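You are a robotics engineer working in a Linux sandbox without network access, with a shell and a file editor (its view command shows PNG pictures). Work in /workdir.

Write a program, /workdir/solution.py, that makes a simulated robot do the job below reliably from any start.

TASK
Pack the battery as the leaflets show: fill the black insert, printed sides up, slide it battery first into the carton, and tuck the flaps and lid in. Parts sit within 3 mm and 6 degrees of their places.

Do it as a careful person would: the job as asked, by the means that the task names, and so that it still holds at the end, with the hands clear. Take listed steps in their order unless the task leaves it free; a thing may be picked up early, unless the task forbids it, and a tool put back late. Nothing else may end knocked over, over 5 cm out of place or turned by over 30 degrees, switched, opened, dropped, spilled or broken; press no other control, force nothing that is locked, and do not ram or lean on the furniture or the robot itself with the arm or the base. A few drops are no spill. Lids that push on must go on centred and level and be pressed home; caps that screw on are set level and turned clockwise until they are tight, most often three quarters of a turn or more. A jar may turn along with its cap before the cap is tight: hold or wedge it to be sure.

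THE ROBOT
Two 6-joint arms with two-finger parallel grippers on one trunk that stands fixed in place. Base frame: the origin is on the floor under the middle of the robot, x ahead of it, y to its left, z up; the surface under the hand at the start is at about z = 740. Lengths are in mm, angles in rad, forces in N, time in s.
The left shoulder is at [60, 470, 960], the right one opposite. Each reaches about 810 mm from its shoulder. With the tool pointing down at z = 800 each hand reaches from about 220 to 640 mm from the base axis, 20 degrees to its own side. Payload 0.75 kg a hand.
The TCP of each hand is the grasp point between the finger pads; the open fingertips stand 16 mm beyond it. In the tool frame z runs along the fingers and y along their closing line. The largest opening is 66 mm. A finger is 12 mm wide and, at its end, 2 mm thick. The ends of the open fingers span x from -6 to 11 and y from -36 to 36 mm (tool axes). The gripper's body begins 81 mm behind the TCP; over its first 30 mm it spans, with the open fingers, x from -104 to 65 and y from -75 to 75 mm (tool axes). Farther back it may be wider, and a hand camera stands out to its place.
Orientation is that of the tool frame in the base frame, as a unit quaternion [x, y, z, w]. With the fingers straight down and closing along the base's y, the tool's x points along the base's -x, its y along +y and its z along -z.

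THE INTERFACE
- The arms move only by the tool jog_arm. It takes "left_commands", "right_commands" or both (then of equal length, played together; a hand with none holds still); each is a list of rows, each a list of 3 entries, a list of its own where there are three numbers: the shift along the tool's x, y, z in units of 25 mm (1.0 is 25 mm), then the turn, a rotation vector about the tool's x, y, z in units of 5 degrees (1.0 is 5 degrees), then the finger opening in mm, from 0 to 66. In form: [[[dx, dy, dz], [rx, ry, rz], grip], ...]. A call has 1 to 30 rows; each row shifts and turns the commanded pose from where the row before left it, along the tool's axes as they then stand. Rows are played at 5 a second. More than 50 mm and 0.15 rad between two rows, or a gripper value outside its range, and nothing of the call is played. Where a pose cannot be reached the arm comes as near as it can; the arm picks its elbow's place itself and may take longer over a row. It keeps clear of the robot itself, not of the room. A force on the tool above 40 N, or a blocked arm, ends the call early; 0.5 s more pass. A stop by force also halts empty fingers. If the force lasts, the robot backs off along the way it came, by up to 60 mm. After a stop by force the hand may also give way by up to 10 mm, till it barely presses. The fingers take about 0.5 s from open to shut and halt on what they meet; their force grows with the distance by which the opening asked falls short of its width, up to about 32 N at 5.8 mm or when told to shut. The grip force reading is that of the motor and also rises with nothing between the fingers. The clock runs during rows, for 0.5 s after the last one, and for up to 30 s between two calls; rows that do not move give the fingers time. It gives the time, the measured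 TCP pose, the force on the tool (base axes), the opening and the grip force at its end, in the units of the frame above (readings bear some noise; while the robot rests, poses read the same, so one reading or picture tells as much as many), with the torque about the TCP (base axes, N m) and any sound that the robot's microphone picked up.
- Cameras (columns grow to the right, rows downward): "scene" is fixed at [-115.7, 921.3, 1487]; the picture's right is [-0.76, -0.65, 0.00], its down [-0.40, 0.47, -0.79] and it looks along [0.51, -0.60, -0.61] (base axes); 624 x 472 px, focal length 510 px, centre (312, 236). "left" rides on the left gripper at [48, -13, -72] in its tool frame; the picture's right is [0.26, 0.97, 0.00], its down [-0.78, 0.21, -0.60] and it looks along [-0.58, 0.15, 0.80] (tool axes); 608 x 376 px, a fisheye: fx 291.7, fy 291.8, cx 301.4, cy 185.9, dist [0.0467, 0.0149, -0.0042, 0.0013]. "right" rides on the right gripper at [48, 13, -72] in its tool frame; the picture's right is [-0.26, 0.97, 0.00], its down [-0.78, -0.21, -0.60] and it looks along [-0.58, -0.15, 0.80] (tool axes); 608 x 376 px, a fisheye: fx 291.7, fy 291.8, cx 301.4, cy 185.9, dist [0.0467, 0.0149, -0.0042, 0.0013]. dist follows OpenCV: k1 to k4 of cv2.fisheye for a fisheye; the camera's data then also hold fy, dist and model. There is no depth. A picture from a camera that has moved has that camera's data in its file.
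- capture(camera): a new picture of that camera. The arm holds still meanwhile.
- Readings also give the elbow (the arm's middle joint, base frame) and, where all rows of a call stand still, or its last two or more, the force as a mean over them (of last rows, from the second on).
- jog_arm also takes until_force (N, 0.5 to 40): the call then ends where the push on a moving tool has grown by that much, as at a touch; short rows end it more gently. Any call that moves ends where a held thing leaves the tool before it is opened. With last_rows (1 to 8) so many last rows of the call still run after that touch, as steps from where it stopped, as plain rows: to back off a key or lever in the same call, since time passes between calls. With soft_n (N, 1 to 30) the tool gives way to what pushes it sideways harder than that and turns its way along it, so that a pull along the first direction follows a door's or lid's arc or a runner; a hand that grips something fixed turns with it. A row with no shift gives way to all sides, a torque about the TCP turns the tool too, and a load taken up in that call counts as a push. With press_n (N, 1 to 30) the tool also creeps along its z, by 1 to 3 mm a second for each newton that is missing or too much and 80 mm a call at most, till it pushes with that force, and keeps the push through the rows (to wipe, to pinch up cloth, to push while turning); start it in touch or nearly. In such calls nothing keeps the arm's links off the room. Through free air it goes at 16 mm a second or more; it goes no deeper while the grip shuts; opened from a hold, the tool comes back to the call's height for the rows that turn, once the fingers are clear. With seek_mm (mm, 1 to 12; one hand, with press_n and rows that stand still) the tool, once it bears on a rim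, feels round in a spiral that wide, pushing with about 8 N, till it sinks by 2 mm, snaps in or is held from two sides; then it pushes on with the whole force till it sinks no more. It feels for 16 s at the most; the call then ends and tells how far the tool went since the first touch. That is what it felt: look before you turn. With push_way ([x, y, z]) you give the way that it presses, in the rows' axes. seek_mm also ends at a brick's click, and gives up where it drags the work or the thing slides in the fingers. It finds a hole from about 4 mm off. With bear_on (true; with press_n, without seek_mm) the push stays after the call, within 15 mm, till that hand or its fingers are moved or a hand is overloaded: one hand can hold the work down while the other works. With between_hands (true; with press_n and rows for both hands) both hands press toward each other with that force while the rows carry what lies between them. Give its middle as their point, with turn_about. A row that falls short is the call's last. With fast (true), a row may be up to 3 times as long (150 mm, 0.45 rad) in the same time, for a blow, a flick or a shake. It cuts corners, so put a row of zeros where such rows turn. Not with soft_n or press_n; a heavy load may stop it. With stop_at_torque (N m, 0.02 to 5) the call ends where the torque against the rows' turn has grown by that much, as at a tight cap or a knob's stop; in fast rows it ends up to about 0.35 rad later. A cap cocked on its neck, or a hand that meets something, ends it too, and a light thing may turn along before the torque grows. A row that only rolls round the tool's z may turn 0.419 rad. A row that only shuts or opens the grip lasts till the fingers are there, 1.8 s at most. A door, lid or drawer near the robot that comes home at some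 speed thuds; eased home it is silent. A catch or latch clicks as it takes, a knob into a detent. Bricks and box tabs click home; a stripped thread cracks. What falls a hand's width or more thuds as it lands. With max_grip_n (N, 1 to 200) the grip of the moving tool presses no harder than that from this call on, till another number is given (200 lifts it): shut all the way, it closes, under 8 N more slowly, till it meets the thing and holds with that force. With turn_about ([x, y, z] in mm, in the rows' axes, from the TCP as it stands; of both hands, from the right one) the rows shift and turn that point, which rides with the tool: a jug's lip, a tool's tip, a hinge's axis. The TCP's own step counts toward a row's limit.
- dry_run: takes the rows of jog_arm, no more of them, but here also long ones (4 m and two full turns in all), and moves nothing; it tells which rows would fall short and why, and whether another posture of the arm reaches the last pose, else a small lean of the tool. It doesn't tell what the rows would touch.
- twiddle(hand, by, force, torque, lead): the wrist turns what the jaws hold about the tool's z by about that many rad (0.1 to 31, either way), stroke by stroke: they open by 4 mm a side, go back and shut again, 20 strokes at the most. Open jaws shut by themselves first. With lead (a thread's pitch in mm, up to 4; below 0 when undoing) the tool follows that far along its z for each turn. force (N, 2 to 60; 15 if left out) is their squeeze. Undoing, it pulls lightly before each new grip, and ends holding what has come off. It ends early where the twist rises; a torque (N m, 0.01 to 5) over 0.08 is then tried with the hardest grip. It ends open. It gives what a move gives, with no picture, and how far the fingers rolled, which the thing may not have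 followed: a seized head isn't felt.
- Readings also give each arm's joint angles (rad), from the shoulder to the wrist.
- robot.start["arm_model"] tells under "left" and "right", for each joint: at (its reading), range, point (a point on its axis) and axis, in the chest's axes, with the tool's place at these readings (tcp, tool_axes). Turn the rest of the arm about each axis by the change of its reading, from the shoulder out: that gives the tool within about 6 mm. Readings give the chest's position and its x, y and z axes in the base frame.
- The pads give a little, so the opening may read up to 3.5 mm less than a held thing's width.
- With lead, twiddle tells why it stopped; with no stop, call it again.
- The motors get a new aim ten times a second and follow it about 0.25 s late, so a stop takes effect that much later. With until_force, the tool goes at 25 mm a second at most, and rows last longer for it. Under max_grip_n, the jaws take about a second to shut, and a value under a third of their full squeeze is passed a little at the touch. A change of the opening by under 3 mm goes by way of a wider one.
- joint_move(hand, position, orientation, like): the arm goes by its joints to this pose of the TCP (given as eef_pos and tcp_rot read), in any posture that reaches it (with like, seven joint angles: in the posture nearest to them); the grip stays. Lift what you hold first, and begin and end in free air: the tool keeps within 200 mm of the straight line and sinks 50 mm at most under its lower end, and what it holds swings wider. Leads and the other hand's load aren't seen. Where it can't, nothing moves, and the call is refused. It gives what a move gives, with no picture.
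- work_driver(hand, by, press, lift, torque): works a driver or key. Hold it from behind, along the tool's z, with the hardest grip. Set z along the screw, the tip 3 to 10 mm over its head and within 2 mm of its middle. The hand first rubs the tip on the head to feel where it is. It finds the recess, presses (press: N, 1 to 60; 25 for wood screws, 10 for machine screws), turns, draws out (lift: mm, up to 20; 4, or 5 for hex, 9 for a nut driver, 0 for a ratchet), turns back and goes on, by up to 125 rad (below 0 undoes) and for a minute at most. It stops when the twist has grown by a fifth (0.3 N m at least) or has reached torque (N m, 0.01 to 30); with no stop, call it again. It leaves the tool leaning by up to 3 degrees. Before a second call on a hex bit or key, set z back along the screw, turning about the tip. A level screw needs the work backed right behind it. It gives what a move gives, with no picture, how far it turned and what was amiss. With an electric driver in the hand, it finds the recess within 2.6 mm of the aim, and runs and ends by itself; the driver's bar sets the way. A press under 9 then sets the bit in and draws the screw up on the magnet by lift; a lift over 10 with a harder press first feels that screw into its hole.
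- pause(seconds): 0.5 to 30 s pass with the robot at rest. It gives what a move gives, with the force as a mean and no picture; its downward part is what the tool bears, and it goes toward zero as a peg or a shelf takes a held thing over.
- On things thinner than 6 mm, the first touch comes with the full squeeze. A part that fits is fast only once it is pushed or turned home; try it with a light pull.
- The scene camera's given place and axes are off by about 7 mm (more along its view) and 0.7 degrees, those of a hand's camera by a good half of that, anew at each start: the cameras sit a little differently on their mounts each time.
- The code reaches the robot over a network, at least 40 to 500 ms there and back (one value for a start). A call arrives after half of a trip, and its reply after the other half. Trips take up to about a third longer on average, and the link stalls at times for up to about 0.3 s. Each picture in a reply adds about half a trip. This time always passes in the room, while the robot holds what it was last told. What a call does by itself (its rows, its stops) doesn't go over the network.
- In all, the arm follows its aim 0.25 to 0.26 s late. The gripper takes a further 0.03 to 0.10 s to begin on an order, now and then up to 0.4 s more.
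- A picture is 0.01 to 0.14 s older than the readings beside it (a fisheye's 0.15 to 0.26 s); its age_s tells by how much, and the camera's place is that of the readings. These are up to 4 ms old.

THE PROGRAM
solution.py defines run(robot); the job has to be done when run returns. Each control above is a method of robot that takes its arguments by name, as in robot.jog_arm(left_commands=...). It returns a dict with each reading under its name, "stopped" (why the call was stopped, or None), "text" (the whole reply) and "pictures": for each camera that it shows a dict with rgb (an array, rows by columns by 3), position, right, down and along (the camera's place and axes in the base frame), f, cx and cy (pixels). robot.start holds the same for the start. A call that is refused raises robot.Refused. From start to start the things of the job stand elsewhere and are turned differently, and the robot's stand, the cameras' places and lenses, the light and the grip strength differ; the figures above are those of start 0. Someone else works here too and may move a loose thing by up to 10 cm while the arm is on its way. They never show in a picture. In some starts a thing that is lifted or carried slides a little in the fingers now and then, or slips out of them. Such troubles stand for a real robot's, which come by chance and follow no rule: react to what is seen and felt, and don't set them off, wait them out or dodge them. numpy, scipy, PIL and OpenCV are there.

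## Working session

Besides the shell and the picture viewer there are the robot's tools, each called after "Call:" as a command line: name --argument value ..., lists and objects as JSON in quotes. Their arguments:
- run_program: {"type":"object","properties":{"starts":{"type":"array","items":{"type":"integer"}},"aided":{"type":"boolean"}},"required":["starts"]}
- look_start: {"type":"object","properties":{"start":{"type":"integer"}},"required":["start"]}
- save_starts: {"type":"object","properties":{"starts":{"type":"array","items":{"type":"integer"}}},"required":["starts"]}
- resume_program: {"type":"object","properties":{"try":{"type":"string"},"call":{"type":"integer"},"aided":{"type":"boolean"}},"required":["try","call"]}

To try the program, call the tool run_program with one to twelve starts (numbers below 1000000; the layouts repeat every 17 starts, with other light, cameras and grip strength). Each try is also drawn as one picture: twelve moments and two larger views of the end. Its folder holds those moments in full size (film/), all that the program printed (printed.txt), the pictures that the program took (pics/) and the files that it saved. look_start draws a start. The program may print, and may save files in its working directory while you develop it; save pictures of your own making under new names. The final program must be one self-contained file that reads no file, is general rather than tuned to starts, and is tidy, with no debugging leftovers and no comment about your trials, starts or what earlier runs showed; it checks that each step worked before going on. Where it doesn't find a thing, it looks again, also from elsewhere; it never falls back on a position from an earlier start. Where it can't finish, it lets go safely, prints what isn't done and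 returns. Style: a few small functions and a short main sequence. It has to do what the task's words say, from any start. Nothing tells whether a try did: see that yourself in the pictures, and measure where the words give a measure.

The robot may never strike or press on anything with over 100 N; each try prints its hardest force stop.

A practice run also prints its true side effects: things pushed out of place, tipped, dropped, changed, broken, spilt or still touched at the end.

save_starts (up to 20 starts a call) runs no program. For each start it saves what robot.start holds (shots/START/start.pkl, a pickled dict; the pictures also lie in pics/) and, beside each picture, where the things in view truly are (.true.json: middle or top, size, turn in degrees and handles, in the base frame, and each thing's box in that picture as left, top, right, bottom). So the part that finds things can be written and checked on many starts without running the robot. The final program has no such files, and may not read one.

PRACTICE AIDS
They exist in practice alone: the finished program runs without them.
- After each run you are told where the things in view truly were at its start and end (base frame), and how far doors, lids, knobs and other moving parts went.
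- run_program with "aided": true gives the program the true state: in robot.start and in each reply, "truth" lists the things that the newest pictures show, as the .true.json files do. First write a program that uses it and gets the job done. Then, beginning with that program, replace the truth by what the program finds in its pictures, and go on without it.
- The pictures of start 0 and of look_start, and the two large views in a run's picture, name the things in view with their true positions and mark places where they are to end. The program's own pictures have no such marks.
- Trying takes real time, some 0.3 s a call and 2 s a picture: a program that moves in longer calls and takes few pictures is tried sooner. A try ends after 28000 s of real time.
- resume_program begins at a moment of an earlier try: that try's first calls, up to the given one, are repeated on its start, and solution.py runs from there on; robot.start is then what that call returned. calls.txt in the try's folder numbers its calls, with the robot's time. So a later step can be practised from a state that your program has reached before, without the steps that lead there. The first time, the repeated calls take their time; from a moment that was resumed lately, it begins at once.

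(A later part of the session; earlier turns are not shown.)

Call:
run_program --starts '[3021,3022,3023,3024,3025,3026,3038,3039,3040,3041,3042,3043]' --aided true

```text
start 3021: the program ran to its end; ended at 547 s after 274 calls; force stops 0; side effects: none; picture: runs/112_start3021/film.png
truly, at the start (base frame, mm): pocket insert middle [301.0, 131.0, 747.0], turned -65.0 degrees; replacement battery middle [520.0, 231.0, 762.0], turned -92.0 degrees; warranty booklet middle [515.0, 41.0, 761.0], turned -92.0 degrees; adhesive strip pack middle [488.0, 132.0, 761.0], turned -92.0 degrees; adhesive strip pack middle [548.0, 130.0, 761.0], turned -92.0 degrees; open battery carton middle [370.0, 440.0, 780.0], turned 180.0 degrees; dust flap middle [426.0, 332.0, 781.0], turned to 105.0 degrees (shut 0.0, open 150.0); tuck tongue middle [370.0, 316.0, 768.0], turned to 80.0 degrees (shut -20.0, open 90.0); carton lid middle [370.0, 331.0, 769.0], turned to 100.0 degrees (shut 0.0, open 175.0); dust flap middle [314.0, 332.0, 781.0], turned to 105.0 degrees (shut 0.0, open 150.0); parts rest middle [518.0, 141.0, 750.0], turned -92.0 degrees; leaflet middle [712.0, 483.0, 873.0], turned -94.0 degrees; leaflet middle [689.0, 35.0, 873.0], turned -90.0 degrees
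truly, at the end (base frame, mm): open battery carton middle [369.0, 440.0, 780.0], turned 180.0 degrees; tuck tongue middle [369.0, 344.0, 788.0], turned to -7.3 degrees (shut -20.0, open 90.0); carton lid middle [369.0, 338.0, 780.0], turned to 11.4 degrees (shut 0.0, open 175.0); blue cell nest middle [525.0, -423.0, 746.0], turned -90.0 degrees; yellow cell nest middle [525.0, -508.0, 746.0], turned -90.0 degrees; white cell nest middle [525.0, -338.0, 746.0], turned -90.0 degrees; short sample battery middle [675.0, -425.0, 762.0], turned 0.0 degrees; leaflet middle [712.0, 483.0, 873.0], turned -94.0 degrees; long sample battery middle [675.0, -503.0, 762.0], turned 0.0 degrees; slim sample battery middle [675.0, -347.0, 762.0], turned 0.0 degrees; cell rest middle [675.0, -425.0, 750.0], turned -90.0 degrees; parts rest middle [518.0, 141.0, 750.0], turned -92.0 degrees
truly, parts that move: dust flap turns from 0 (shut) to 150 (open) degrees: 105 at the start, 105 to 105 on the way, 105 at the end; tuck tongue turns from -20 (shut) to 90 (open) degrees: 80 at the start, -25 to 80.1 on the way, -7.3 at the end; carton lid turns from 0 (shut) to 175 (open) degrees: 100 at the start, -0 to 100.5 on the way, 11.4 at the end; dust flap turns from 0 (shut) to 150 (open) degrees: 105 at the start, -0 to 105 on the way, 5.7 at the end; dust flap turns from 0 (shut) to 150 (open) degrees: 105 at the start, 5.7 to 105 on the way, 5.7 at the end; dust flap turns from 0 (shut) to 150 (open) degrees: 105 at the start, -0 to 105 on the way, 5.7 at the end; dust flap turns from 0 (shut) to 150 (open) degrees: 105 at the start, 105 to 105 on the way, 105 at the end; dust flap turns from 0 (shut) to 150 (open) degrees: 105 at the start, 105 to 105 on the way, 105 at the end
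#272 The battery is packed.
END insert [367.0, 440.0, 779.0] -90.0 0 | book [49.  0.  8.] y0 t0

start 3022: the program ran to its end; ended at 573 s after 277 calls; force stops 0; side effects: none; picture: runs/112_start3022/film.png
truly, at the start (base frame, mm): pocket insert middle [227.0, 86.0, 747.0], turned -74.0 degrees; replacement battery middle [412.0, 129.0, 762.0], turned -99.0 degrees; warranty booklet middle [383.0, -59.0, 761.0], turned -99.0 degrees; adhesive strip pack middle [367.0, 34.0, 761.0], turned -99.0 degrees; adhesive strip pack middle [427.0, 25.0, 761.0], turned -99.0 degrees; open battery carton middle [320.0, 440.0, 780.0], turned 180.0 degrees; parts rest middle [399.0, 40.0, 750.0], turned -99.0 degrees; tuck tongue middle [320.0, 316.0, 768.0], turned to 80.0 degrees (shut -20.0, open 90.0); dust flap middle [376.0, 332.0, 781.0], turned to 105.0 degrees (shut 0.0, open 150.0); carton lid middle [320.0, 331.0, 769.0], turned to 100.0 degrees (shut 0.0, open 175.0); leaflet middle [649.0, 14.0, 873.0], turned -92.0 degrees; white cell nest middle [475.0, -338.0, 746.0], turned -90.0 degrees; blue cell nest middle [475.0, -423.0, 746.0], turned -90.0 degrees; slim sample battery middle [625.0, -347.0, 762.0], turned 0.0 degrees
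truly, at the end (base frame, mm): open battery carton middle [321.0, 440.0, 780.0], turned 180.0 degrees; tuck tongue middle [321.0, 344.0, 788.0], turned to -7.3 degrees (shut -20.0, open 90.0); carton lid middle [321.0, 338.0, 780.0], turned to 11.4 degrees (shut 0.0, open 175.0); blue cell nest middle [475.0, -423.0, 746.0], turned -90.0 degrees; yellow cell nest middle [475.0, -508.0, 746.0], turned -90.0 degrees; white cell nest middle [475.0, -338.0, 746.0], turned -90.0 degrees; leaflet middle [653.0, 477.0, 873.0], turned -88.0 degrees; short sample battery middle [625.0, -425.0, 762.0], turned 0.0 degrees; long sample battery middle [625.0, -503.0, 762.0], turned 0.0 degrees; slim sample battery middle [625.0, -347.0, 762.0], turned 0.0 degrees; cell rest middle [625.0, -425.0, 750.0], turned -90.0 degrees
truly, parts that move: tuck tongue turns from -20 (shut) to 90 (open) degrees: 80 at the start, -25 to 80.1 on the way, -7.3 at the end; dust flap turns from 0 (shut) to 150 (open) degrees: 105 at the start, 105 to 105 on the way, 105 at the end; carton lid turns from 0 (shut) to 175 (open) degrees: 100 at the start, -0 to 100.4 on the way, 11.4 at the end; dust flap turns from 0 (shut) to 150 (open) degrees: 105 at the start, 42.5 to 105 on the way, 42.5 at the end; dust flap turns from 0 (shut) to 150 (open) degrees: 105 at the start, 105 to 105 on the way, 105 at the end; dust flap turns from 0 (shut) to 150 (open) degrees: 105 at the start, 105 to 105 on the way, 105 at the end; dust flap turns from 0 (shut) to 150 (open) degrees: 105 at the start, 105 to 105 on the way, 105 at the end; dust flap turns from 0 (shut) to 150 (open) degrees: 105 at the start, 105 to 105 on the way, 105 at the end
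#106 Trying again: the strip pack does not lie in its pocket
#275 The battery is packed.
END insert [321.0, 439.0, 779.0] -90.0 0 | batt [-41.   0.   9.] y0 t0 | book [50.  1.  8.] y0 t0

start 3023: the program ran to its end; ended at 585 s after 298 calls; force stops 0; side effects: none; picture: runs/112_start3023/film.png
truly, at the start (base frame, mm): pocket insert middle [332.0, 37.0, 747.0], turned 90.0 degrees; replacement battery middle [459.0, 208.0, 762.0], turned -88.0 degrees; warranty booklet middle [467.0, 19.0, 761.0], turned -88.0 degrees; adhesive strip pack middle [433.0, 107.0, 761.0], turned -88.0 degrees; adhesive strip pack middle [493.0, 110.0, 761.0], turned -88.0 degrees; open battery carton middle [320.0, 440.0, 780.0], turned 180.0 degrees; dust flap middle [376.0, 332.0, 781.0], turned to 105.0 degrees (shut 0.0, open 150.0); tuck tongue middle [320.0, 316.0, 768.0], turned to 80.0 degrees (shut -20.0, open 90.0); carton lid middle [320.0, 331.0, 769.0], turned to 100.0 degrees (shut 0.0, open 175.0); dust flap middle [264.0, 332.0, 781.0], turned to 105.0 degrees (shut 0.0, open 150.0); parts rest middle [463.0, 118.0, 750.0], turned -88.0 degrees; white cell nest middle [475.0, -338.0, 746.0], turned -90.0 degrees; leaflet middle [676.0, 15.0, 873.0], turned -85.0 degrees; blue cell nest middle [475.0, -423.0, 746.0], turned -90.0 degrees; leaflet middle [666.0, 482.0, 873.0], turned -97.0 degrees; slim sample battery middle [625.0, -347.0, 762.0], turned 0.0 degrees
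truly, at the end (base frame, mm): open battery carton middle [320.0, 440.0, 780.0], turned 180.0 degrees; tuck tongue middle [320.0, 344.0, 788.0], turned to -7.2 degrees (shut -20.0, open 90.0); carton lid middle [320.0, 338.0, 780.0], turned to 11.3 degrees (shut 0.0, open 175.0); blue cell nest middle [475.0, -423.0, 746.0], turned -90.0 degrees; yellow cell nest middle [475.0, -508.0, 746.0], turned -90.0 degrees; white cell nest middle [475.0, -338.0, 746.0], turned -90.0 degrees; short sample battery middle [625.0, -425.0, 762.0], turned 0.0 degrees; leaflet middle [666.0, 482.0, 873.0], turned -97.0 degrees; long sample battery middle [625.0, -503.0, 762.0], turned 0.0 degrees; slim sample battery middle [625.0, -347.0, 762.0], turned 0.0 degrees; cell rest middle [625.0, -425.0, 750.0], turned -90.0 degrees; parts rest middle [463.0, 118.0, 750.0], turned -88.0 degrees
truly, parts that move: dust flap turns from 0 (shut) to 150 (open) degrees: 105 at the start, 105 to 105 on the way, 105 at the end; tuck tongue turns from -20 (shut) to 90 (open) degrees: 80 at the start, -25 to 80.1 on the way, -7.2 at the end; carton lid turns from 0 (shut) to 175 (open) degrees: 100 at the start, -0 to 100.3 on the way, 11.3 at the end; dust flap turns from 0 (shut) to 150 (open) degrees: 105 at the start, -0 to 105 on the way, 5.6 at the end; dust flap turns from 0 (shut) to 150 (open) degrees: 105 at the start, 5.6 to 105 on the way, 5.6 at the end; dust flap turns from 0 (shut) to 150 (open) degrees: 105 at the start, 105 to 105 on the way, 105 at the end; dust flap turns from 0 (shut) to 150 (open) degrees: 105 at the start, 105 to 105 on the way, 105 at the end; dust flap turns from 0 (shut) to 150 (open) degrees: 105 at the start, 105 to 105 on the way, 105 at the end
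#113 Trying again: the strip pack does not lie in its pocket
#130 Trying again: the strip pack had to be nudged
#264 Trying again: row 29 (left hand): the held thing left the tool
#296 The battery is packed.
END insert [321.0, 439.0, 779.0] -90.0 0 | batt [-40.   1.   9.] y-1 t0 | book [49.  1.  8.] y0 t0 | stri [ 49. -18.   5.] y0 t0

start 3024: the program ran to its end; ended at 651 s after 297 calls; force stops 0; side effects: none; picture: runs/112_start3024/film.png
truly, at the start (base frame, mm): pocket insert middle [353.0, 66.0, 747.0], turned 75.0 degrees; replacement battery middle [530.0, 178.0, 762.0], turned -85.0 degrees; warranty booklet middle [547.0, -11.0, 761.0], turned -85.0 degrees; adhesive strip pack middle [509.0, 76.0, 761.0], turned -85.0 degrees; adhesive strip pack middle [569.0, 81.0, 761.0], turned -85.0 degrees; open battery carton middle [420.0, 490.0, 780.0], turned 180.0 degrees; dust flap middle [364.0, 382.0, 781.0], turned to 105.0 degrees (shut 0.0, open 150.0); tuck tongue middle [420.0, 366.0, 768.0], turned to 80.0 degrees (shut -20.0, open 90.0); carton lid middle [420.0, 381.0, 769.0], turned to 100.0 degrees (shut 0.0, open 175.0); dust flap middle [476.0, 382.0, 781.0], turned to 105.0 degrees (shut 0.0, open 150.0); parts rest middle [538.0, 88.0, 750.0], turned -85.0 degrees; white cell nest middle [575.0, -288.0, 746.0], turned -90.0 degrees
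truly, at the end (base frame, mm): open battery carton middle [419.0, 490.0, 780.0], turned 180.0 degrees; tuck tongue middle [419.0, 394.0, 788.0], turned to -6.9 degrees (shut -20.0, open 90.0); carton lid middle [419.0, 388.0, 780.0], turned to 10.8 degrees (shut 0.0, open 175.0); yellow cell nest middle [575.0, -458.0, 746.0], turned -90.0 degrees; blue cell nest middle [575.0, -373.0, 746.0], turned -90.0 degrees; white cell nest middle [575.0, -288.0, 746.0], turned -90.0 degrees; leaflet middle [689.0, 530.0, 873.0], turned -87.0 degrees
truly, parts that move: dust flap turns from 0 (shut) to 150 (open) degrees: 105 at the start, 1.7 to 105 on the way, 5.5 at the end; tuck tongue turns from -20 (shut) to 90 (open) degrees: 80 at the start, -25 to 80.1 on the way, -6.9 at the end; carton lid turns from 0 (shut) to 175 (open) degrees: 100 at the start, -0 to 100.2 on the way, 10.8 at the end; dust flap turns from 0 (shut) to 150 (open) degrees: 105 at the start, 105 to 105 on the way, 105 at the end; dust flap turns from 0 (shut) to 150 (open) degrees: 105 at the start, 5.5 to 105 on the way, 5.5 at the end; dust flap turns from 0 (shut) to 150 (open) degrees: 105 at the start, -0 to 105 on the way, 5.5 at the end; dust flap turns from 0 (shut) to 150 (open) degrees: 105 at the start, 105 to 105 on the way, 105 at the end; dust flap turns from 0 (shut) to 150 (open) degrees: 105 at the start, 105 to 105 on the way, 105 at the end
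#28 Trying again: the insert is not where it was
#295 The battery is packed.
END insert [421.0, 491.0, 779.0] -90.0 0 | batt [-40.   0.   9.] y-1 t0 | book [50.  1.  8.] y0 t0

start 3025: the program ran to its end; ended at 450 s after 248 calls; force stops 0; side effects: none; picture: runs/112_start3025/film.png
truly, at the start (base frame, mm): pocket insert middle [281.0, 132.0, 747.0], turned -71.0 degrees; replacement battery middle [488.0, 283.0, 762.0], turned -85.0 degrees; warranty booklet middle [506.0, 94.0, 761.0], turned -85.0 degrees; adhesive strip pack middle [468.0, 181.0, 761.0], turned -85.0 degrees; adhesive strip pack middle [528.0, 186.0, 761.0], turned -85.0 degrees; open battery carton middle [370.0, 540.0, 780.0], turned 180.0 degrees; dust flap middle [426.0, 432.0, 781.0], turned to 105.0 degrees (shut 0.0, open 150.0); dust flap middle [314.0, 432.0, 781.0], turned to 105.0 degrees (shut 0.0, open 150.0); carton lid middle [370.0, 431.0, 769.0], turned to 100.0 degrees (shut 0.0, open 175.0); tuck tongue middle [370.0, 416.0, 768.0], turned to 80.0 degrees (shut -20.0, open 90.0); parts rest middle [497.0, 194.0, 750.0], turned -85.0 degrees; leaflet middle [645.0, 576.0, 873.0], turned -87.0 degrees; white cell nest middle [525.0, -238.0, 746.0], turned -90.0 degrees; leaflet middle [699.0, 118.0, 873.0], turned -85.0 degrees; blue cell nest middle [525.0, -323.0, 746.0], turned -90.0 degrees
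truly, at the end (base frame, mm): open battery carton middle [370.0, 540.0, 780.0], turned 180.0 degrees; tuck tongue middle [370.0, 443.0, 788.0], turned to -7.5 degrees (shut -20.0, open 90.0); carton lid middle [370.0, 438.0, 780.0], turned to 11.7 degrees (shut 0.0, open 175.0); yellow cell nest middle [525.0, -408.0, 746.0], turned -90.0 degrees; blue cell nest middle [525.0, -323.0, 746.0], turned -90.0 degrees; white cell nest middle [525.0, -238.0, 746.0], turned -90.0 degrees; leaflet middle [645.0, 576.0, 873.0], turned -87.0 degrees; parts rest middle [497.0, 194.0, 750.0], turned -85.0 degrees; long sample battery middle [675.0, -403.0, 762.0], turned 0.0 degrees; short sample battery middle [675.0, -325.0, 762.0], turned 0.0 degrees; cell rest middle [675.0, -325.0, 750.0], turned -90.0 degrees
truly, parts that move: dust flap turns from 0 (shut) to 150 (open) degrees: 105 at the start, 1.7 to 105 on the way, 5.8 at the end; dust flap turns from 0 (shut) to 150 (open) degrees: 105 at the start, -0 to 105 on the way, 5.8 at the end; carton lid turns from 0 (shut) to 175 (open) degrees: 100 at the start, -0 to 100.2 on the way, 11.7 at the end; tuck tongue turns from -20 (shut) to 90 (open) degrees: 80 at the start, -25 to 80.1 on the way, -7.5 at the end; dust flap turns from 0 (shut) to 150 (open) degrees: 105 at the start, 105 to 105 on the way, 105 at the end; dust flap turns from 0 (shut) to 150 (open) degrees: 105 at the start, 105 to 105 on the way, 105 at the end; dust flap turns from 0 (shut) to 150 (open) degrees: 105 at the start, 105 to 105 on the way, 105 at the end; dust flap turns from 0 (shut) to 150 (open) degrees: 105 at the start, 105 to 105 on the way, 105 at the end
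#246 The battery is packed.
END insert [372.0, 541.0, 779.0] -90.0 0 | batt [-39.   0.   9.] y0 t0 | book [50. -1.  8.] y0 t0 | stri [ 51. -17.   5.] y0 t0

start 3026: the program ran to its end; ended at 452 s after 252 calls; force stops 0; side effects: none; picture: runs/112_start3026/film.png
truly, at the start (base frame, mm): pocket insert middle [276.0, 124.0, 747.0], turned 93.0 degrees; replacement battery middle [418.0, 294.0, 762.0], turned -81.0 degrees; warranty booklet middle [446.0, 106.0, 761.0], turned -81.0 degrees; adhesive strip pack middle [403.0, 191.0, 761.0], turned -81.0 degrees; adhesive strip pack middle [462.0, 200.0, 761.0], turned -81.0 degrees; open battery carton middle [370.0, 490.0, 780.0], turned 180.0 degrees; dust flap middle [313.0, 383.0, 781.0], turned to 105.0 degrees (shut 0.0, open 150.0); tuck tongue middle [369.0, 366.0, 768.0], turned to 80.0 degrees (shut -20.0, open 90.0); carton lid middle [369.0, 381.0, 769.0], turned to 100.0 degrees (shut 0.0, open 175.0); dust flap middle [425.0, 382.0, 781.0], turned to 105.0 degrees (shut 0.0, open 150.0); parts rest middle [431.0, 205.0, 750.0], turned -81.0 degrees; leaflet middle [670.0, 57.0, 873.0], turned -90.0 degrees
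truly, at the end (base frame, mm): open battery carton middle [370.0, 490.0, 780.0], turned 180.0 degrees; tuck tongue middle [370.0, 394.0, 788.0], turned to -7.4 degrees (shut -20.0, open 90.0); carton lid middle [370.0, 388.0, 780.0], turned to 11.6 degrees (shut 0.0, open 175.0); yellow cell nest middle [525.0, -458.0, 746.0], turned -90.0 degrees; blue cell nest middle [525.0, -373.0, 746.0], turned -90.0 degrees; white cell nest middle [525.0, -288.0, 746.0], turned -90.0 degrees; parts rest middle [431.0, 205.0, 750.0], turned -81.0 degrees; long sample battery middle [675.0, -453.0, 762.0], turned 0.0 degrees; short sample battery middle [675.0, -375.0, 762.0], turned 0.0 degrees; cell rest middle [675.0, -375.0, 750.0], turned -90.0 degrees; leaflet middle [723.0, 527.0, 873.0], turned -95.0 degrees; slim sample battery middle [675.0, -297.0, 762.0], turned 0.0 degrees
truly, parts that move: dust flap turns from 0 (shut) to 150 (open) degrees: 105 at the start, -0 to 105 on the way, 5.7 at the end; tuck tongue turns from -20 (shut) to 90 (open) degrees: 80 at the start, -25 to 80 on the way, -7.4 at the end; carton lid turns from 0 (shut) to 175 (open) degrees: 100 at the start, -0 to 100.2 on the way, 11.6 at the end; dust flap turns from 0 (shut) to 150 (open) degrees: 105 at the start, 105 to 105 on the way, 105 at the end; dust flap turns from 0 (shut) to 150 (open) degrees: 105 at the start, -0 to 105 on the way, 5.7 at the end; dust flap turns from 0 (shut) to 150 (open) degrees: 105 at the start, 105 to 105 on the way, 105 at the end; dust flap turns from 0 (shut) to 150 (open) degrees: 105 at the start, 105 to 105 on the way, 105 at the end; dust flap turns from 0 (shut) to 150 (open) degrees: 105 at the start, 105 to 105 on the way, 105 at the end
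#250 The battery is packed.
END insert [372.0, 489.0, 779.0] -90.0 0 | batt [-40.   0.   9.] y-1 t0 | book [50.  0.  8.] y0 t0 | stri [ 50. -18.   5.] y0 t0

start 3038: the program ran to its end; ended at 321 s after 168 calls; force stops 0; side effects: none; picture: runs/112_start3038/film.png
truly, at the start (base frame, mm): pocket insert middle [301.0, 131.0, 747.0], turned -65.0 degrees; replacement battery middle [521.0, 231.0, 762.0], turned -92.0 degrees; warranty booklet middle [515.0, 41.0, 761.0], turned -92.0 degrees; adhesive strip pack middle [488.0, 132.0, 761.0], turned -92.0 degrees; adhesive strip pack middle [548.0, 130.0, 761.0], turned -92.0 degrees; open battery carton middle [370.0, 440.0, 780.0], turned 180.0 degrees; tuck tongue middle [370.0, 316.0, 768.0], turned to 80.0 degrees (shut -20.0, open 90.0); dust flap middle [426.0, 332.0, 781.0], turned to 105.0 degrees (shut 0.0, open 150.0); carton lid middle [370.0, 331.0, 769.0], turned to 100.0 degrees (shut 0.0, open 175.0); parts rest middle [518.0, 141.0, 750.0], turned -92.0 degrees; leaflet middle [689.0, 35.0, 873.0], turned -90.0 degrees; white cell nest middle [525.0, -338.0, 746.0], turned -90.0 degrees
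truly, at the end (base frame, mm): pocket insert middle [366.0, 142.0, 747.0], turned -92.0 degrees; replacement battery middle [518.0, 232.0, 762.0], turned -92.0 degrees; warranty booklet middle [364.0, 93.0, 749.0], turned -92.0 degrees; open battery carton middle [370.0, 440.0, 780.0], turned 180.0 degrees; parts rest middle [518.0, 141.0, 750.0], turned -92.0 degrees; tuck tongue middle [370.0, 316.0, 768.0], turned to 80.0 degrees (shut -20.0, open 90.0); carton lid middle [370.0, 331.0, 769.0], turned to 100.0 degrees (shut 0.0, open 175.0); leaflet middle [689.0, 35.0, 873.0], turned -90.0 degrees; leaflet middle [712.0, 483.0, 873.0], turned -94.0 degrees; blue cell nest middle [525.0, -423.0, 746.0], turned -90.0 degrees; yellow cell nest middle [525.0, -508.0, 746.0], turned -90.0 degrees; white cell nest middle [525.0, -338.0, 746.0], turned -90.0 degrees; short sample battery middle [675.0, -425.0, 762.0], turned 0.0 degrees; long sample battery middle [675.0, -503.0, 762.0], turned 0.0 degrees; slim sample battery middle [675.0, -347.0, 762.0], turned 0.0 degrees; cell rest middle [675.0, -425.0, 750.0], turned -90.0 degrees
truly, parts that move: tuck tongue turns from -20 (shut) to 90 (open) degrees: 80 at the start, 80 to 80 on the way, 80 at the end; dust flap turns from 0 (shut) to 150 (open) degrees: 105 at the start, 105 to 105 on the way, 105 at the end; carton lid turns from 0 (shut) to 175 (open) degrees: 100 at the start, 100 to 100 on the way, 100 at the end; dust flap turns from 0 (shut) to 150 (open) degrees: 105 at the start, 105 to 105 on the way, 105 at the end; dust flap turns from 0 (shut) to 150 (open) degrees: 105 at the start, 105 to 105 on the way, 105 at the end
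#133 Trying again: the booklet does not lie in its pocket
#147 Trying again: the booklet had to be nudged
#166 Not done: row 1 (left hand): the held thing left the tool
END insert [366.0, 142.0, 747.0] -92.0 0 | batt [-95. 149.  22.] y0 t0 | book [49. -0.  9.] y0 t0 | stri [ 51. -17.   5.] y0 t0

start 3039: the program ran to its end; ended at 537 s after 282 calls; force stops 0; side effects: none; picture: runs/112_start3039/film.png
truly, at the start (base frame, mm): pocket insert middle [227.0, 86.0, 747.0], turned -74.0 degrees; replacement battery middle [412.0, 129.0, 762.0], turned -99.0 degrees; warranty booklet middle [383.0, -59.0, 761.0], turned -99.0 degrees; adhesive strip pack middle [367.0, 34.0, 761.0], turned -99.0 degrees; adhesive strip pack middle [427.0, 25.0, 761.0], turned -99.0 degrees; open battery carton middle [320.0, 440.0, 780.0], turned 180.0 degrees; dust flap middle [376.0, 332.0, 781.0], turned to 105.0 degrees (shut 0.0, open 150.0); tuck tongue middle [320.0, 316.0, 768.0], turned to 80.0 degrees (shut -20.0, open 90.0); carton lid middle [320.0, 331.0, 769.0], turned to 100.0 degrees (shut 0.0, open 175.0); dust flap middle [264.0, 332.0, 781.0], turned to 105.0 degrees (shut 0.0, open 150.0); parts rest middle [399.0, 40.0, 750.0], turned -99.0 degrees; white cell nest middle [475.0, -338.0, 746.0], turned -90.0 degrees; leaflet middle [649.0, 14.0, 873.0], turned -92.0 degrees; blue cell nest middle [475.0, -423.0, 746.0], turned -90.0 degrees; leaflet middle [653.0, 476.0, 873.0], turned -88.0 degrees
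truly, at the end (base frame, mm): open battery carton middle [320.0, 440.0, 780.0], turned 180.0 degrees; tuck tongue middle [320.0, 343.0, 788.0], turned to -7.6 degrees (shut -20.0, open 90.0); carton lid middle [320.0, 338.0, 780.0], turned to 11.8 degrees (shut 0.0, open 175.0); blue cell nest middle [475.0, -423.0, 746.0], turned -90.0 degrees; yellow cell nest middle [475.0, -508.0, 746.0], turned -90.0 degrees; white cell nest middle [475.0, -338.0, 746.0], turned -90.0 degrees; leaflet middle [653.0, 476.0, 873.0], turned -88.0 degrees; short sample battery middle [625.0, -425.0, 762.0], turned 0.0 degrees; long sample battery middle [625.0, -503.0, 762.0], turned 0.0 degrees; slim sample battery middle [625.0, -347.0, 762.0], turned 0.0 degrees; cell rest middle [625.0, -425.0, 750.0], turned -90.0 degrees
truly, parts that move: dust flap turns from 0 (shut) to 150 (open) degrees: 105 at the start, 24.3 to 105 on the way, 24.3 at the end; tuck tongue turns from -20 (shut) to 90 (open) degrees: 80 at the start, -25 to 80 on the way, -7.6 at the end; carton lid turns from 0 (shut) to 175 (open) degrees: 100 at the start, -0 to 100.6 on the way, 11.8 at the end; dust flap turns from 0 (shut) to 150 (open) degrees: 105 at the start, -0 to 105 on the way, 5.8 at the end; dust flap turns from 0 (shut) to 150 (open) degrees: 105 at the start, 105 to 105 on the way, 105 at the end; dust flap turns from 0 (shut) to 150 (open) degrees: 105 at the start, -0 to 105 on the way, 5.8 at the end; dust flap turns from 0 (shut) to 150 (open) degrees: 105 at the start, 105 to 105 on the way, 105 at the end; dust flap turns from 0 (shut) to 150 (open) degrees: 105 at the start, 105 to 105 on the way, 105 at the end
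#102 Trying again: the strip pack does not lie in its pocket
#280 The battery is packed.
END insert [319.0, 440.0, 779.0] -90.0 0 | batt [-40.   1.   9.] y0 t0 | book [51.  0.  8.] y-1 t0

start 3040: the program ran to its end; ended at 503 s after 273 calls; force stops 0; side effects: none; picture: runs/112_start3040/film.png
truly, at the start (base frame, mm): pocket insert middle [332.0, 37.0, 747.0], turned 90.0 degrees; replacement battery middle [459.0, 208.0, 762.0], turned -88.0 degrees; warranty booklet middle [467.0, 19.0, 761.0], turned -88.0 degrees; adhesive strip pack middle [433.0, 107.0, 761.0], turned -88.0 degrees; adhesive strip pack middle [493.0, 110.0, 761.0], turned -88.0 degrees; open battery carton middle [320.0, 440.0, 780.0], turned 180.0 degrees; parts rest middle [463.0, 119.0, 750.0], turned -88.0 degrees; tuck tongue middle [320.0, 316.0, 768.0], turned to 80.0 degrees (shut -20.0, open 90.0); dust flap middle [376.0, 332.0, 781.0], turned to 105.0 degrees (shut 0.0, open 150.0); carton lid middle [320.0, 331.0, 769.0], turned to 100.0 degrees (shut 0.0, open 175.0); leaflet middle [676.0, 15.0, 873.0], turned -85.0 degrees; white cell nest middle [475.0, -338.0, 746.0], turned -90.0 degrees; blue cell nest middle [475.0, -423.0, 746.0], turned -90.0 degrees
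truly, at the end (base frame, mm): open battery carton middle [319.0, 440.0, 780.0], turned 180.0 degrees; tuck tongue middle [319.0, 344.0, 788.0], turned to -7.5 degrees (shut -20.0, open 90.0); carton lid middle [319.0, 338.0, 780.0], turned to 11.6 degrees (shut 0.0, open 175.0); blue cell nest middle [475.0, -423.0, 746.0], turned -90.0 degrees; yellow cell nest middle [475.0, -508.0, 746.0], turned -90.0 degrees; white cell nest middle [475.0, -338.0, 746.0], turned -90.0 degrees; short sample battery middle [625.0, -425.0, 762.0], turned 0.0 degrees; leaflet middle [666.0, 482.0, 873.0], turned -97.0 degrees; long sample battery middle [625.0, -503.0, 762.0], turned 0.0 degrees; slim sample battery middle [625.0, -347.0, 762.0], turned 0.0 degrees; cell rest middle [625.0, -425.0, 750.0], turned -90.0 degrees; parts rest middle [463.0, 119.0, 750.0], turned -88.0 degrees
truly, parts that move: tuck tongue turns from -20 (shut) to 90 (open) degrees: 80 at the start, -25 to 80.1 on the way, -7.5 at the end; dust flap turns from 0 (shut) to 150 (open) degrees: 105 at the start, 5.7 to 105 on the way, 5.7 at the end; carton lid turns from 0 (shut) to 175 (open) degrees: 100 at the start, -0 to 100.5 on the way, 11.6 at the end; dust flap turns from 0 (shut) to 150 (open) degrees: 105 at the start, 105 to 105 on the way, 105 at the end; dust flap turns from 0 (shut) to 150 (open) degrees: 105 at the start, 105 to 105 on the way, 105 at the end; dust flap turns from 0 (shut) to 150 (open) degrees: 105 at the start, 105 to 105 on the way, 105 at the end; dust flap turns from 0 (shut) to 150 (open) degrees: 105 at the start, 105 to 105 on the way, 105 at the end; dust flap turns from 0 (shut) to 150 (open) degrees: 105 at the start, 105 to 105 on the way, 105 at the end
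#271 The battery is packed.
END insert [317.0, 439.0, 779.0] -90.0 0 | batt [-40.   0.   9.] y0 t0 | book [50.  1.  8.] y0 t0 | stri [ 50. -17.   5.] y1 t0

start 3041: the program ran to its end; ended at 662 s after 313 calls; force stops 0; side effects: none; picture: runs/112_start3041/film.png
truly, at the start (base frame, mm): pocket insert middle [353.0, 66.0, 747.0], turned 75.0 degrees; replacement battery middle [530.0, 178.0, 762.0], turned -85.0 degrees; warranty booklet middle [547.0, -11.0, 761.0], turned -85.0 degrees; adhesive strip pack middle [509.0, 76.0, 761.0], turned -85.0 degrees; adhesive strip pack middle [569.0, 81.0, 761.0], turned -85.0 degrees; open battery carton middle [420.0, 490.0, 780.0], turned 180.0 degrees; dust flap middle [364.0, 382.0, 781.0], turned to 105.0 degrees (shut 0.0, open 150.0); tuck tongue middle [420.0, 366.0, 768.0], turned to 80.0 degrees (shut -20.0, open 90.0); carton lid middle [420.0, 381.0, 769.0], turned to 100.0 degrees (shut 0.0, open 175.0); parts rest middle [538.0, 88.0, 750.0], turned -85.0 degrees; leaflet middle [729.0, 72.0, 873.0], turned -88.0 degrees
truly, at the end (base frame, mm): open battery carton middle [420.0, 490.0, 780.0], turned 180.0 degrees; tuck tongue middle [420.0, 394.0, 788.0], turned to -7.3 degrees (shut -20.0, open 90.0); carton lid middle [420.0, 388.0, 780.0], turned to 11.4 degrees (shut 0.0, open 175.0); yellow cell nest middle [575.0, -458.0, 746.0], turned -90.0 degrees; blue cell nest middle [575.0, -373.0, 746.0], turned -90.0 degrees; white cell nest middle [575.0, -288.0, 746.0], turned -90.0 degrees; leaflet middle [689.0, 530.0, 873.0], turned -87.0 degrees
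truly, parts that move: dust flap turns from 0 (shut) to 150 (open) degrees: 105 at the start, 5.7 to 105 on the way, 5.7 at the end; tuck tongue turns from -20 (shut) to 90 (open) degrees: 80 at the start, -25 to 80.1 on the way, -7.3 at the end; carton lid turns from 0 (shut) to 175 (open) degrees: 100 at the start, -0 to 100.3 on the way, 11.4 at the end; dust flap turns from 0 (shut) to 150 (open) degrees: 105 at the start, 105 to 105 on the way, 105 at the end; dust flap turns from 0 (shut) to 150 (open) degrees: 105 at the start, -0 to 105 on the way, 5.7 at the end; dust flap turns from 0 (shut) to 150 (open) degrees: 105 at the start, -0 to 105 on the way, 5.7 at the end; dust flap turns from 0 (shut) to 150 (open) degrees: 105 at the start, 105 to 105 on the way, 105 at the end; dust flap turns from 0 (shut) to 150 (open) degrees: 105 at the start, 105 to 105 on the way, 105 at the end
#28 Trying again: the insert is not where it was
#311 The battery is packed.
END insert [420.0, 489.0, 779.0] -91.0 0 | batt [-41.   0.   9.] y0 t0 | book [49.  1.  8.] y0 t0

start 3042: the program ran to its end; ended at 486 s after 244 calls; force stops 0; side effects: none; picture: runs/112_start3042/film.png
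truly, at the start (base frame, mm): pocket insert middle [281.0, 132.0, 747.0], turned -71.0 degrees; replacement battery middle [488.0, 283.0, 762.0], turned -85.0 degrees; warranty booklet middle [506.0, 94.0, 761.0], turned -85.0 degrees; adhesive strip pack middle [468.0, 181.0, 761.0], turned -85.0 degrees; adhesive strip pack middle [528.0, 187.0, 761.0], turned -85.0 degrees; open battery carton middle [370.0, 540.0, 780.0], turned 180.0 degrees; tuck tongue middle [370.0, 416.0, 768.0], turned to 80.0 degrees (shut -20.0, open 90.0); carton lid middle [370.0, 431.0, 769.0], turned to 100.0 degrees (shut 0.0, open 175.0); dust flap middle [426.0, 432.0, 781.0], turned to 105.0 degrees (shut 0.0, open 150.0); parts rest middle [497.0, 194.0, 750.0], turned -85.0 degrees; white cell nest middle [525.0, -238.0, 746.0], turned -90.0 degrees; leaflet middle [699.0, 118.0, 873.0], turned -85.0 degrees; blue cell nest middle [525.0, -323.0, 746.0], turned -90.0 degrees
truly, at the end (base frame, mm): open battery carton middle [369.0, 540.0, 780.0], turned 180.0 degrees; tuck tongue middle [369.0, 444.0, 788.0], turned to -7.4 degrees (shut -20.0, open 90.0); carton lid middle [369.0, 438.0, 780.0], turned to 11.6 degrees (shut 0.0, open 175.0); yellow cell nest middle [525.0, -408.0, 746.0], turned -90.0 degrees; blue cell nest middle [525.0, -323.0, 746.0], turned -90.0 degrees; white cell nest middle [525.0, -238.0, 746.0], turned -90.0 degrees; leaflet middle [645.0, 576.0, 873.0], turned -87.0 degrees; parts rest middle [497.0, 194.0, 750.0], turned -85.0 degrees; long sample battery middle [675.0, -403.0, 762.0], turned 0.0 degrees; short sample battery middle [675.0, -325.0, 762.0], turned 0.0 degrees; cell rest middle [675.0, -325.0, 750.0], turned -90.0 degrees
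truly, parts that move: tuck tongue turns from -20 (shut) to 90 (open) degrees: 80 at the start, -25 to 80 on the way, -7.4 at the end; carton lid turns from 0 (shut) to 175 (open) degrees: 100 at the start, -0 to 100.2 on the way, 11.6 at the end; dust flap turns from 0 (shut) to 150 (open) degrees: 105 at the start, 5.7 to 105 on the way, 5.7 at the end; dust flap turns from 0 (shut) to 150 (open) degrees: 105 at the start, 105 to 105 on the way, 105 at the end; dust flap turns from 0 (shut) to 150 (open) degrees: 105 at the start, -0 to 105 on the way, 5.7 at the end; dust flap turns from 0 (shut) to 150 (open) degrees: 105 at the start, 105 to 105 on the way, 105 at the end; dust flap turns from 0 (shut) to 150 (open) degrees: 105 at the start, 105 to 105 on the way, 105 at the end; dust flap turns from 0 (shut) to 150 (open) degrees: 105 at the start, 105 to 105 on the way, 105 at the end
#242 The battery is packed.
END insert [371.0, 539.0, 779.0] -90.0 0 | batt [-40.   1.   9.] y-1 t0 | stri [ 50. -18.   5.] y0 t0

start 3043: the program ran to its end; ended at 1221 s after 569 calls; force stops 0; side effects: none; picture: runs/112_start3043/film.png
truly, at the start (base frame, mm): pocket insert middle [276.0, 124.0, 747.0], turned 93.0 degrees; replacement battery middle [418.0, 294.0, 762.0], turned -81.0 degrees; warranty booklet middle [446.0, 106.0, 761.0], turned -81.0 degrees; adhesive strip pack middle [403.0, 191.0, 761.0], turned -81.0 degrees; adhesive strip pack middle [462.0, 200.0, 761.0], turned -81.0 degrees; open battery carton middle [370.0, 490.0, 780.0], turned 180.0 degrees; dust flap middle [313.0, 383.0, 781.0], turned to 105.0 degrees (shut 0.0, open 150.0); dust flap middle [425.0, 382.0, 781.0], turned to 105.0 degrees (shut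 0.0, open 150.0); carton lid middle [369.0, 381.0, 769.0], turned to 100.0 degrees (shut 0.0, open 175.0); tuck tongue middle [369.0, 366.0, 768.0], turned to 80.0 degrees (shut -20.0, open 90.0); parts rest middle [431.0, 205.0, 750.0], turned -81.0 degrees; leaflet middle [670.0, 57.0, 873.0], turned -90.0 degrees; white cell nest middle [525.0, -288.0, 746.0], turned -90.0 degrees; leaflet middle [723.0, 527.0, 873.0], turned -95.0 degrees
truly, at the end (base frame, mm): open battery carton middle [371.0, 490.0, 780.0], turned 180.0 degrees; tuck tongue middle [370.0, 394.0, 788.0], turned to -7.3 degrees (shut -20.0, open 90.0); carton lid middle [370.0, 388.0, 780.0], turned to 11.5 degrees (shut 0.0, open 175.0); yellow cell nest middle [525.0, -458.0, 746.0], turned -90.0 degrees; blue cell nest middle [525.0, -373.0, 746.0], turned -90.0 degrees; white cell nest middle [525.0, -288.0, 746.0], turned -90.0 degrees; parts rest middle [431.0, 205.0, 750.0], turned -81.0 degrees; long sample battery middle [675.0, -453.0, 762.0], turned 0.0 degrees; short sample battery middle [675.0, -375.0, 762.0], turned 0.0 degrees; cell rest middle [675.0, -375.0, 750.0], turned -90.0 degrees; leaflet middle [723.0, 527.0, 873.0], turned -95.0 degrees; slim sample battery middle [675.0, -297.0, 762.0], turned 0.0 degrees
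truly, parts that move: dust flap turns from 0 (shut) to 150 (open) degrees: 105 at the start, 105 to 105 on the way, 105 at the end; dust flap turns from 0 (shut) to 150 (open) degrees: 105 at the start, 105 to 105 on the way, 105 at the end; carton lid turns from 0 (shut) to 175 (open) degrees: 100 at the start, -0 to 100.2 on the way, 11.5 at the end; tuck tongue turns from -20 (shut) to 90 (open) degrees: 80 at the start, -25 to 80.1 on the way, -7.3 at the end; dust flap turns from 0 (shut) to 150 (open) degrees: 105 at the start, 105 to 105 on the way, 105 at the end; dust flap turns from 0 (shut) to 150 (open) degrees: 105 at the start, -0 to 105 on the way, 5.7 at the end; dust flap turns from 0 (shut) to 150 (open) degrees: 105 at the start, -0 to 105 on the way, 5.7 at the end; dust flap turns from 0 (shut) to 150 (open) degrees: 105 at the start, 105 to 105 on the way, 105 at the end
#156 Trying again: row 15 (left hand): the held thing left the tool
#231 Trying again: row 11 (left hand): the held thing left the tool
#293 Trying again: the booklet was not found
#324 Trying again: the booklet was not found
#355 Trying again: the booklet was not found
#388 Trying again: row 7 (left hand): the held thing left the tool
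#424 Trying again: the strip pack is out of reach
#434 Trying again: the strip pack is out of reach
#451 Trying again: the strip pack had to be nudged
#567 The battery is packed.
END insert [371.0, 489.0, 779.0] -90.0 0 | batt [-40.   0.   9.] y0 t0 | book [51.  0.  8.] y0 t0 | stri [ 50. -17.   5.] y0 t0
```

```bash
cd /workdir && python3 notes.py 112_start3038 125 170 | cut -c1-200; tail -12 runs/112_start3038/calls.txt; grep -n "def let_go" -A22 src/f_cell.py
```

```text
#126 settle 11 [-0.2 1.5 0.34] [-0.36 -0.36 0.82]
#127 fingers (60.3,) w 60.2 [ 0.21 -0.44 0.11] F 0.1
#129 fingers (66,) w 65.9 [0. 0. 0.] F 0.1
#130 track l insert True 0.93 179/192 [-0.02 -0.38 -0.39 0.11 0.09 -0.07]
#130 misfit booklet False [-2.29 -0.12 3.7 0.5 6.23 0.77] 0.98 162/164
#133 fingers (66,) w 65.9 [0.13 0.03 1.4 ] F 0.1
#133 PRINT Trying again: the booklet does not lie in its pocket
#134 track l insert True 0.82 192/214 [-0.06 1.59 1.3 0.14 -0.3 -0.3 ]
#134 track l booklet True 1.00 164/164 [-0. -0. 0.03 0.02 0.1 0.01]
#134 track l booklet True 1.00 164/164 [-0. -0. 0. 0. 0.01 0. ]
#134 ADOPT booklet True [367.45 93.37 750.34 0.43 6.01 -90.98] -> [367.45 93.37 750.38 0.46 6.11 -90.97] astray
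#134 track l insert True 0.80 189/214 [-0.05 0.05 0.04 -0. -0.13 -0.09]
#134 misfit booklet False [-2.26 -0.36 2.73 0.5 5.98 1.1 ] 1.00 164/164
#136 track l insert True 0.94 126/131 [-1.37 -0.9 -0.43 0.05 0.31 0.32]
#136 track l booklet True 0.99 163/164 [-0.08 0.39 0.79 -0.52 0.33 -0.28]
#136 track l booklet True 0.99 163/164 [-0. 0. 0.01 -0.02 0.01 -0. ]
#136 track l booklet True 0.99 163/164 [ 0. 0. 0. -0. 0.01 0. ]
#136 ADOPT booklet True [367.84 93.35 751.16 -0.09 6.44 -91.23] -> [367.84 93.35 751.16 -0.11 6.45 -91.23] astray
#138 track l insert True 0.83 161/181 [ 0.63 -0.27 -0.21 -0.44 0.27 -0.08]
#138 track l booklet True 0.99 123/124 [ 0.14 -0.05 -0.09 -0. -0.12 -0.17]
#139 fingers (0,) w 0.0 [ 0.07 -0.37 0.55] F 15.4
#143 fingers (66,) w 66.0 [-0.79 0.72 0.15] F 0.1
#147 fingers (66,) w 66.0 [ 0.28 -0.29 1.49] F 0.1
#147 PRINT Trying again: the booklet had to be nudged
#148 track l carton True 1.00 86/86 [-1.07 1.78 1.77 -0.19 -0.05 0.52]
#148 track l insert True 0.99 222/223 [ 1.09 0.03 -0.62 -0.13 0.1 0.06]
#148 track l parts rest True 0.94 82/83 [-1.96 1.44 -0.69 -0.21 -0.05 0.26]
#148 track l booklet True 1.00 137/137 [-0.01 -0.03 -0.54 0.02 0.04 -0.01]
#148 track l booklet True 1.00 137/137 [ 0.01 0.04 -0.26 0.01 0.02 0.01]
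#148 ADOPT booklet True [367.81 90.68 746.66 0.23 -0.17 -92.34] -> [367.7 90.64 747.2 -0.01 0. -92.35] level
#148 track l insert True 0.99 222/223 [ 0.07 -0.03 -0.03 -0.04 0.05 -0.01]
#148 misfit booklet True [-0.67 0.33 -0.61 0.39 0. 0.04] 1.00 137/137
#151 track l parts rest True 1.00 110/110 [-1.92 -0.75 -1.67 -0.28 -0.17 -0.14]
#151 track l battery True 0.92 193/208 [ 0.78 -0.39 1.11 0.02 0.09 0.1 ]
#153 track l parts rest True 0.91 86/88 [ 0.76 -0.12 -0.04 -0.02 0.02 -0.19]
#153 track l battery True 0.92 192/208 [ 0.3 -0.36 0.58 -0.02 0.09 0.12]
#154 fingers (51,) w 51.3 [-0.3 -0.79 -0.15] F 0.1
#161 settle 6 [-0.06 -0.15 0.25] [ 0.27 0.15 -0.15]
#163 fingers (31, 15) w 36.1 [ 0.58 -0.35 0.5 ] F 13.4
#163 GRASP left battery level [524.92 229.51 760.76 0.01 -0.06 -91.6 ] grip [ 0. 0. -0.67 0. 10. 0. ] got [ 0.49 -0. -0.81]
#165 hold battery w 30.2 0.92 192/208 [ 0.3 -0.36 0.58 -0.02 0.09 0.12] hand [ 0.49 -0. -0.81 -0.22 10.17 -0.08]
#166 jog_arm stopped in row 1 (left hand): the held thing left the tool; the commanded p []
#166 PRINT Not done: the arm was stopped: stopped in row 1 (left hand): the held thing left the tool; the commanded pose is now the measured one
157 307.5 s jog_arm
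158 308.6 s jog_arm
159 309.6 s jog_arm
160 310.6 s jog_arm
161 311.6 s jog_arm
162 313.9 s jog_arm
163 316.3 s jog_arm
164 318.1 s jog_arm
165 318.4 s capture
166 319.6 s jog_arm
167 319.9 s capture
168 320.5 s capture
316:    def let_go(self):
317-        """Put back what a hand still holds, note where a fallen thing may lie, and draw the hands back."""
318-        for arm in (self.left, self.right):
319-            thing = arm.load
320-            inside = thing and depth(self.carton, arm.pose @ arm.hold) > 0
321-            if thing and not inside and arm.holds():
322-                with suppress(Trouble):
323-                    self.put_down(arm, thing.home)
324-            if arm.load:
325-                place, arm.load = arm.pose @ arm.hold, None
326-                thing.pose = place if inside else pose(*place[:2, 3], TABLE + 8, yaw=heading(place))
327-                arm.fingers(arm.width + 5)
328-            if thing:
329-                self.lose(thing)
330-            if arm.pose[2, 3] < 870:
331-                with suppress(Trouble):
332-                    arm.move(arm.pose @ pose(z=20), free=False)
333-                arm.jump(up(arm.pose, 880 - arm.pose[2, 3]))
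334-                arm.fingers(66)
```

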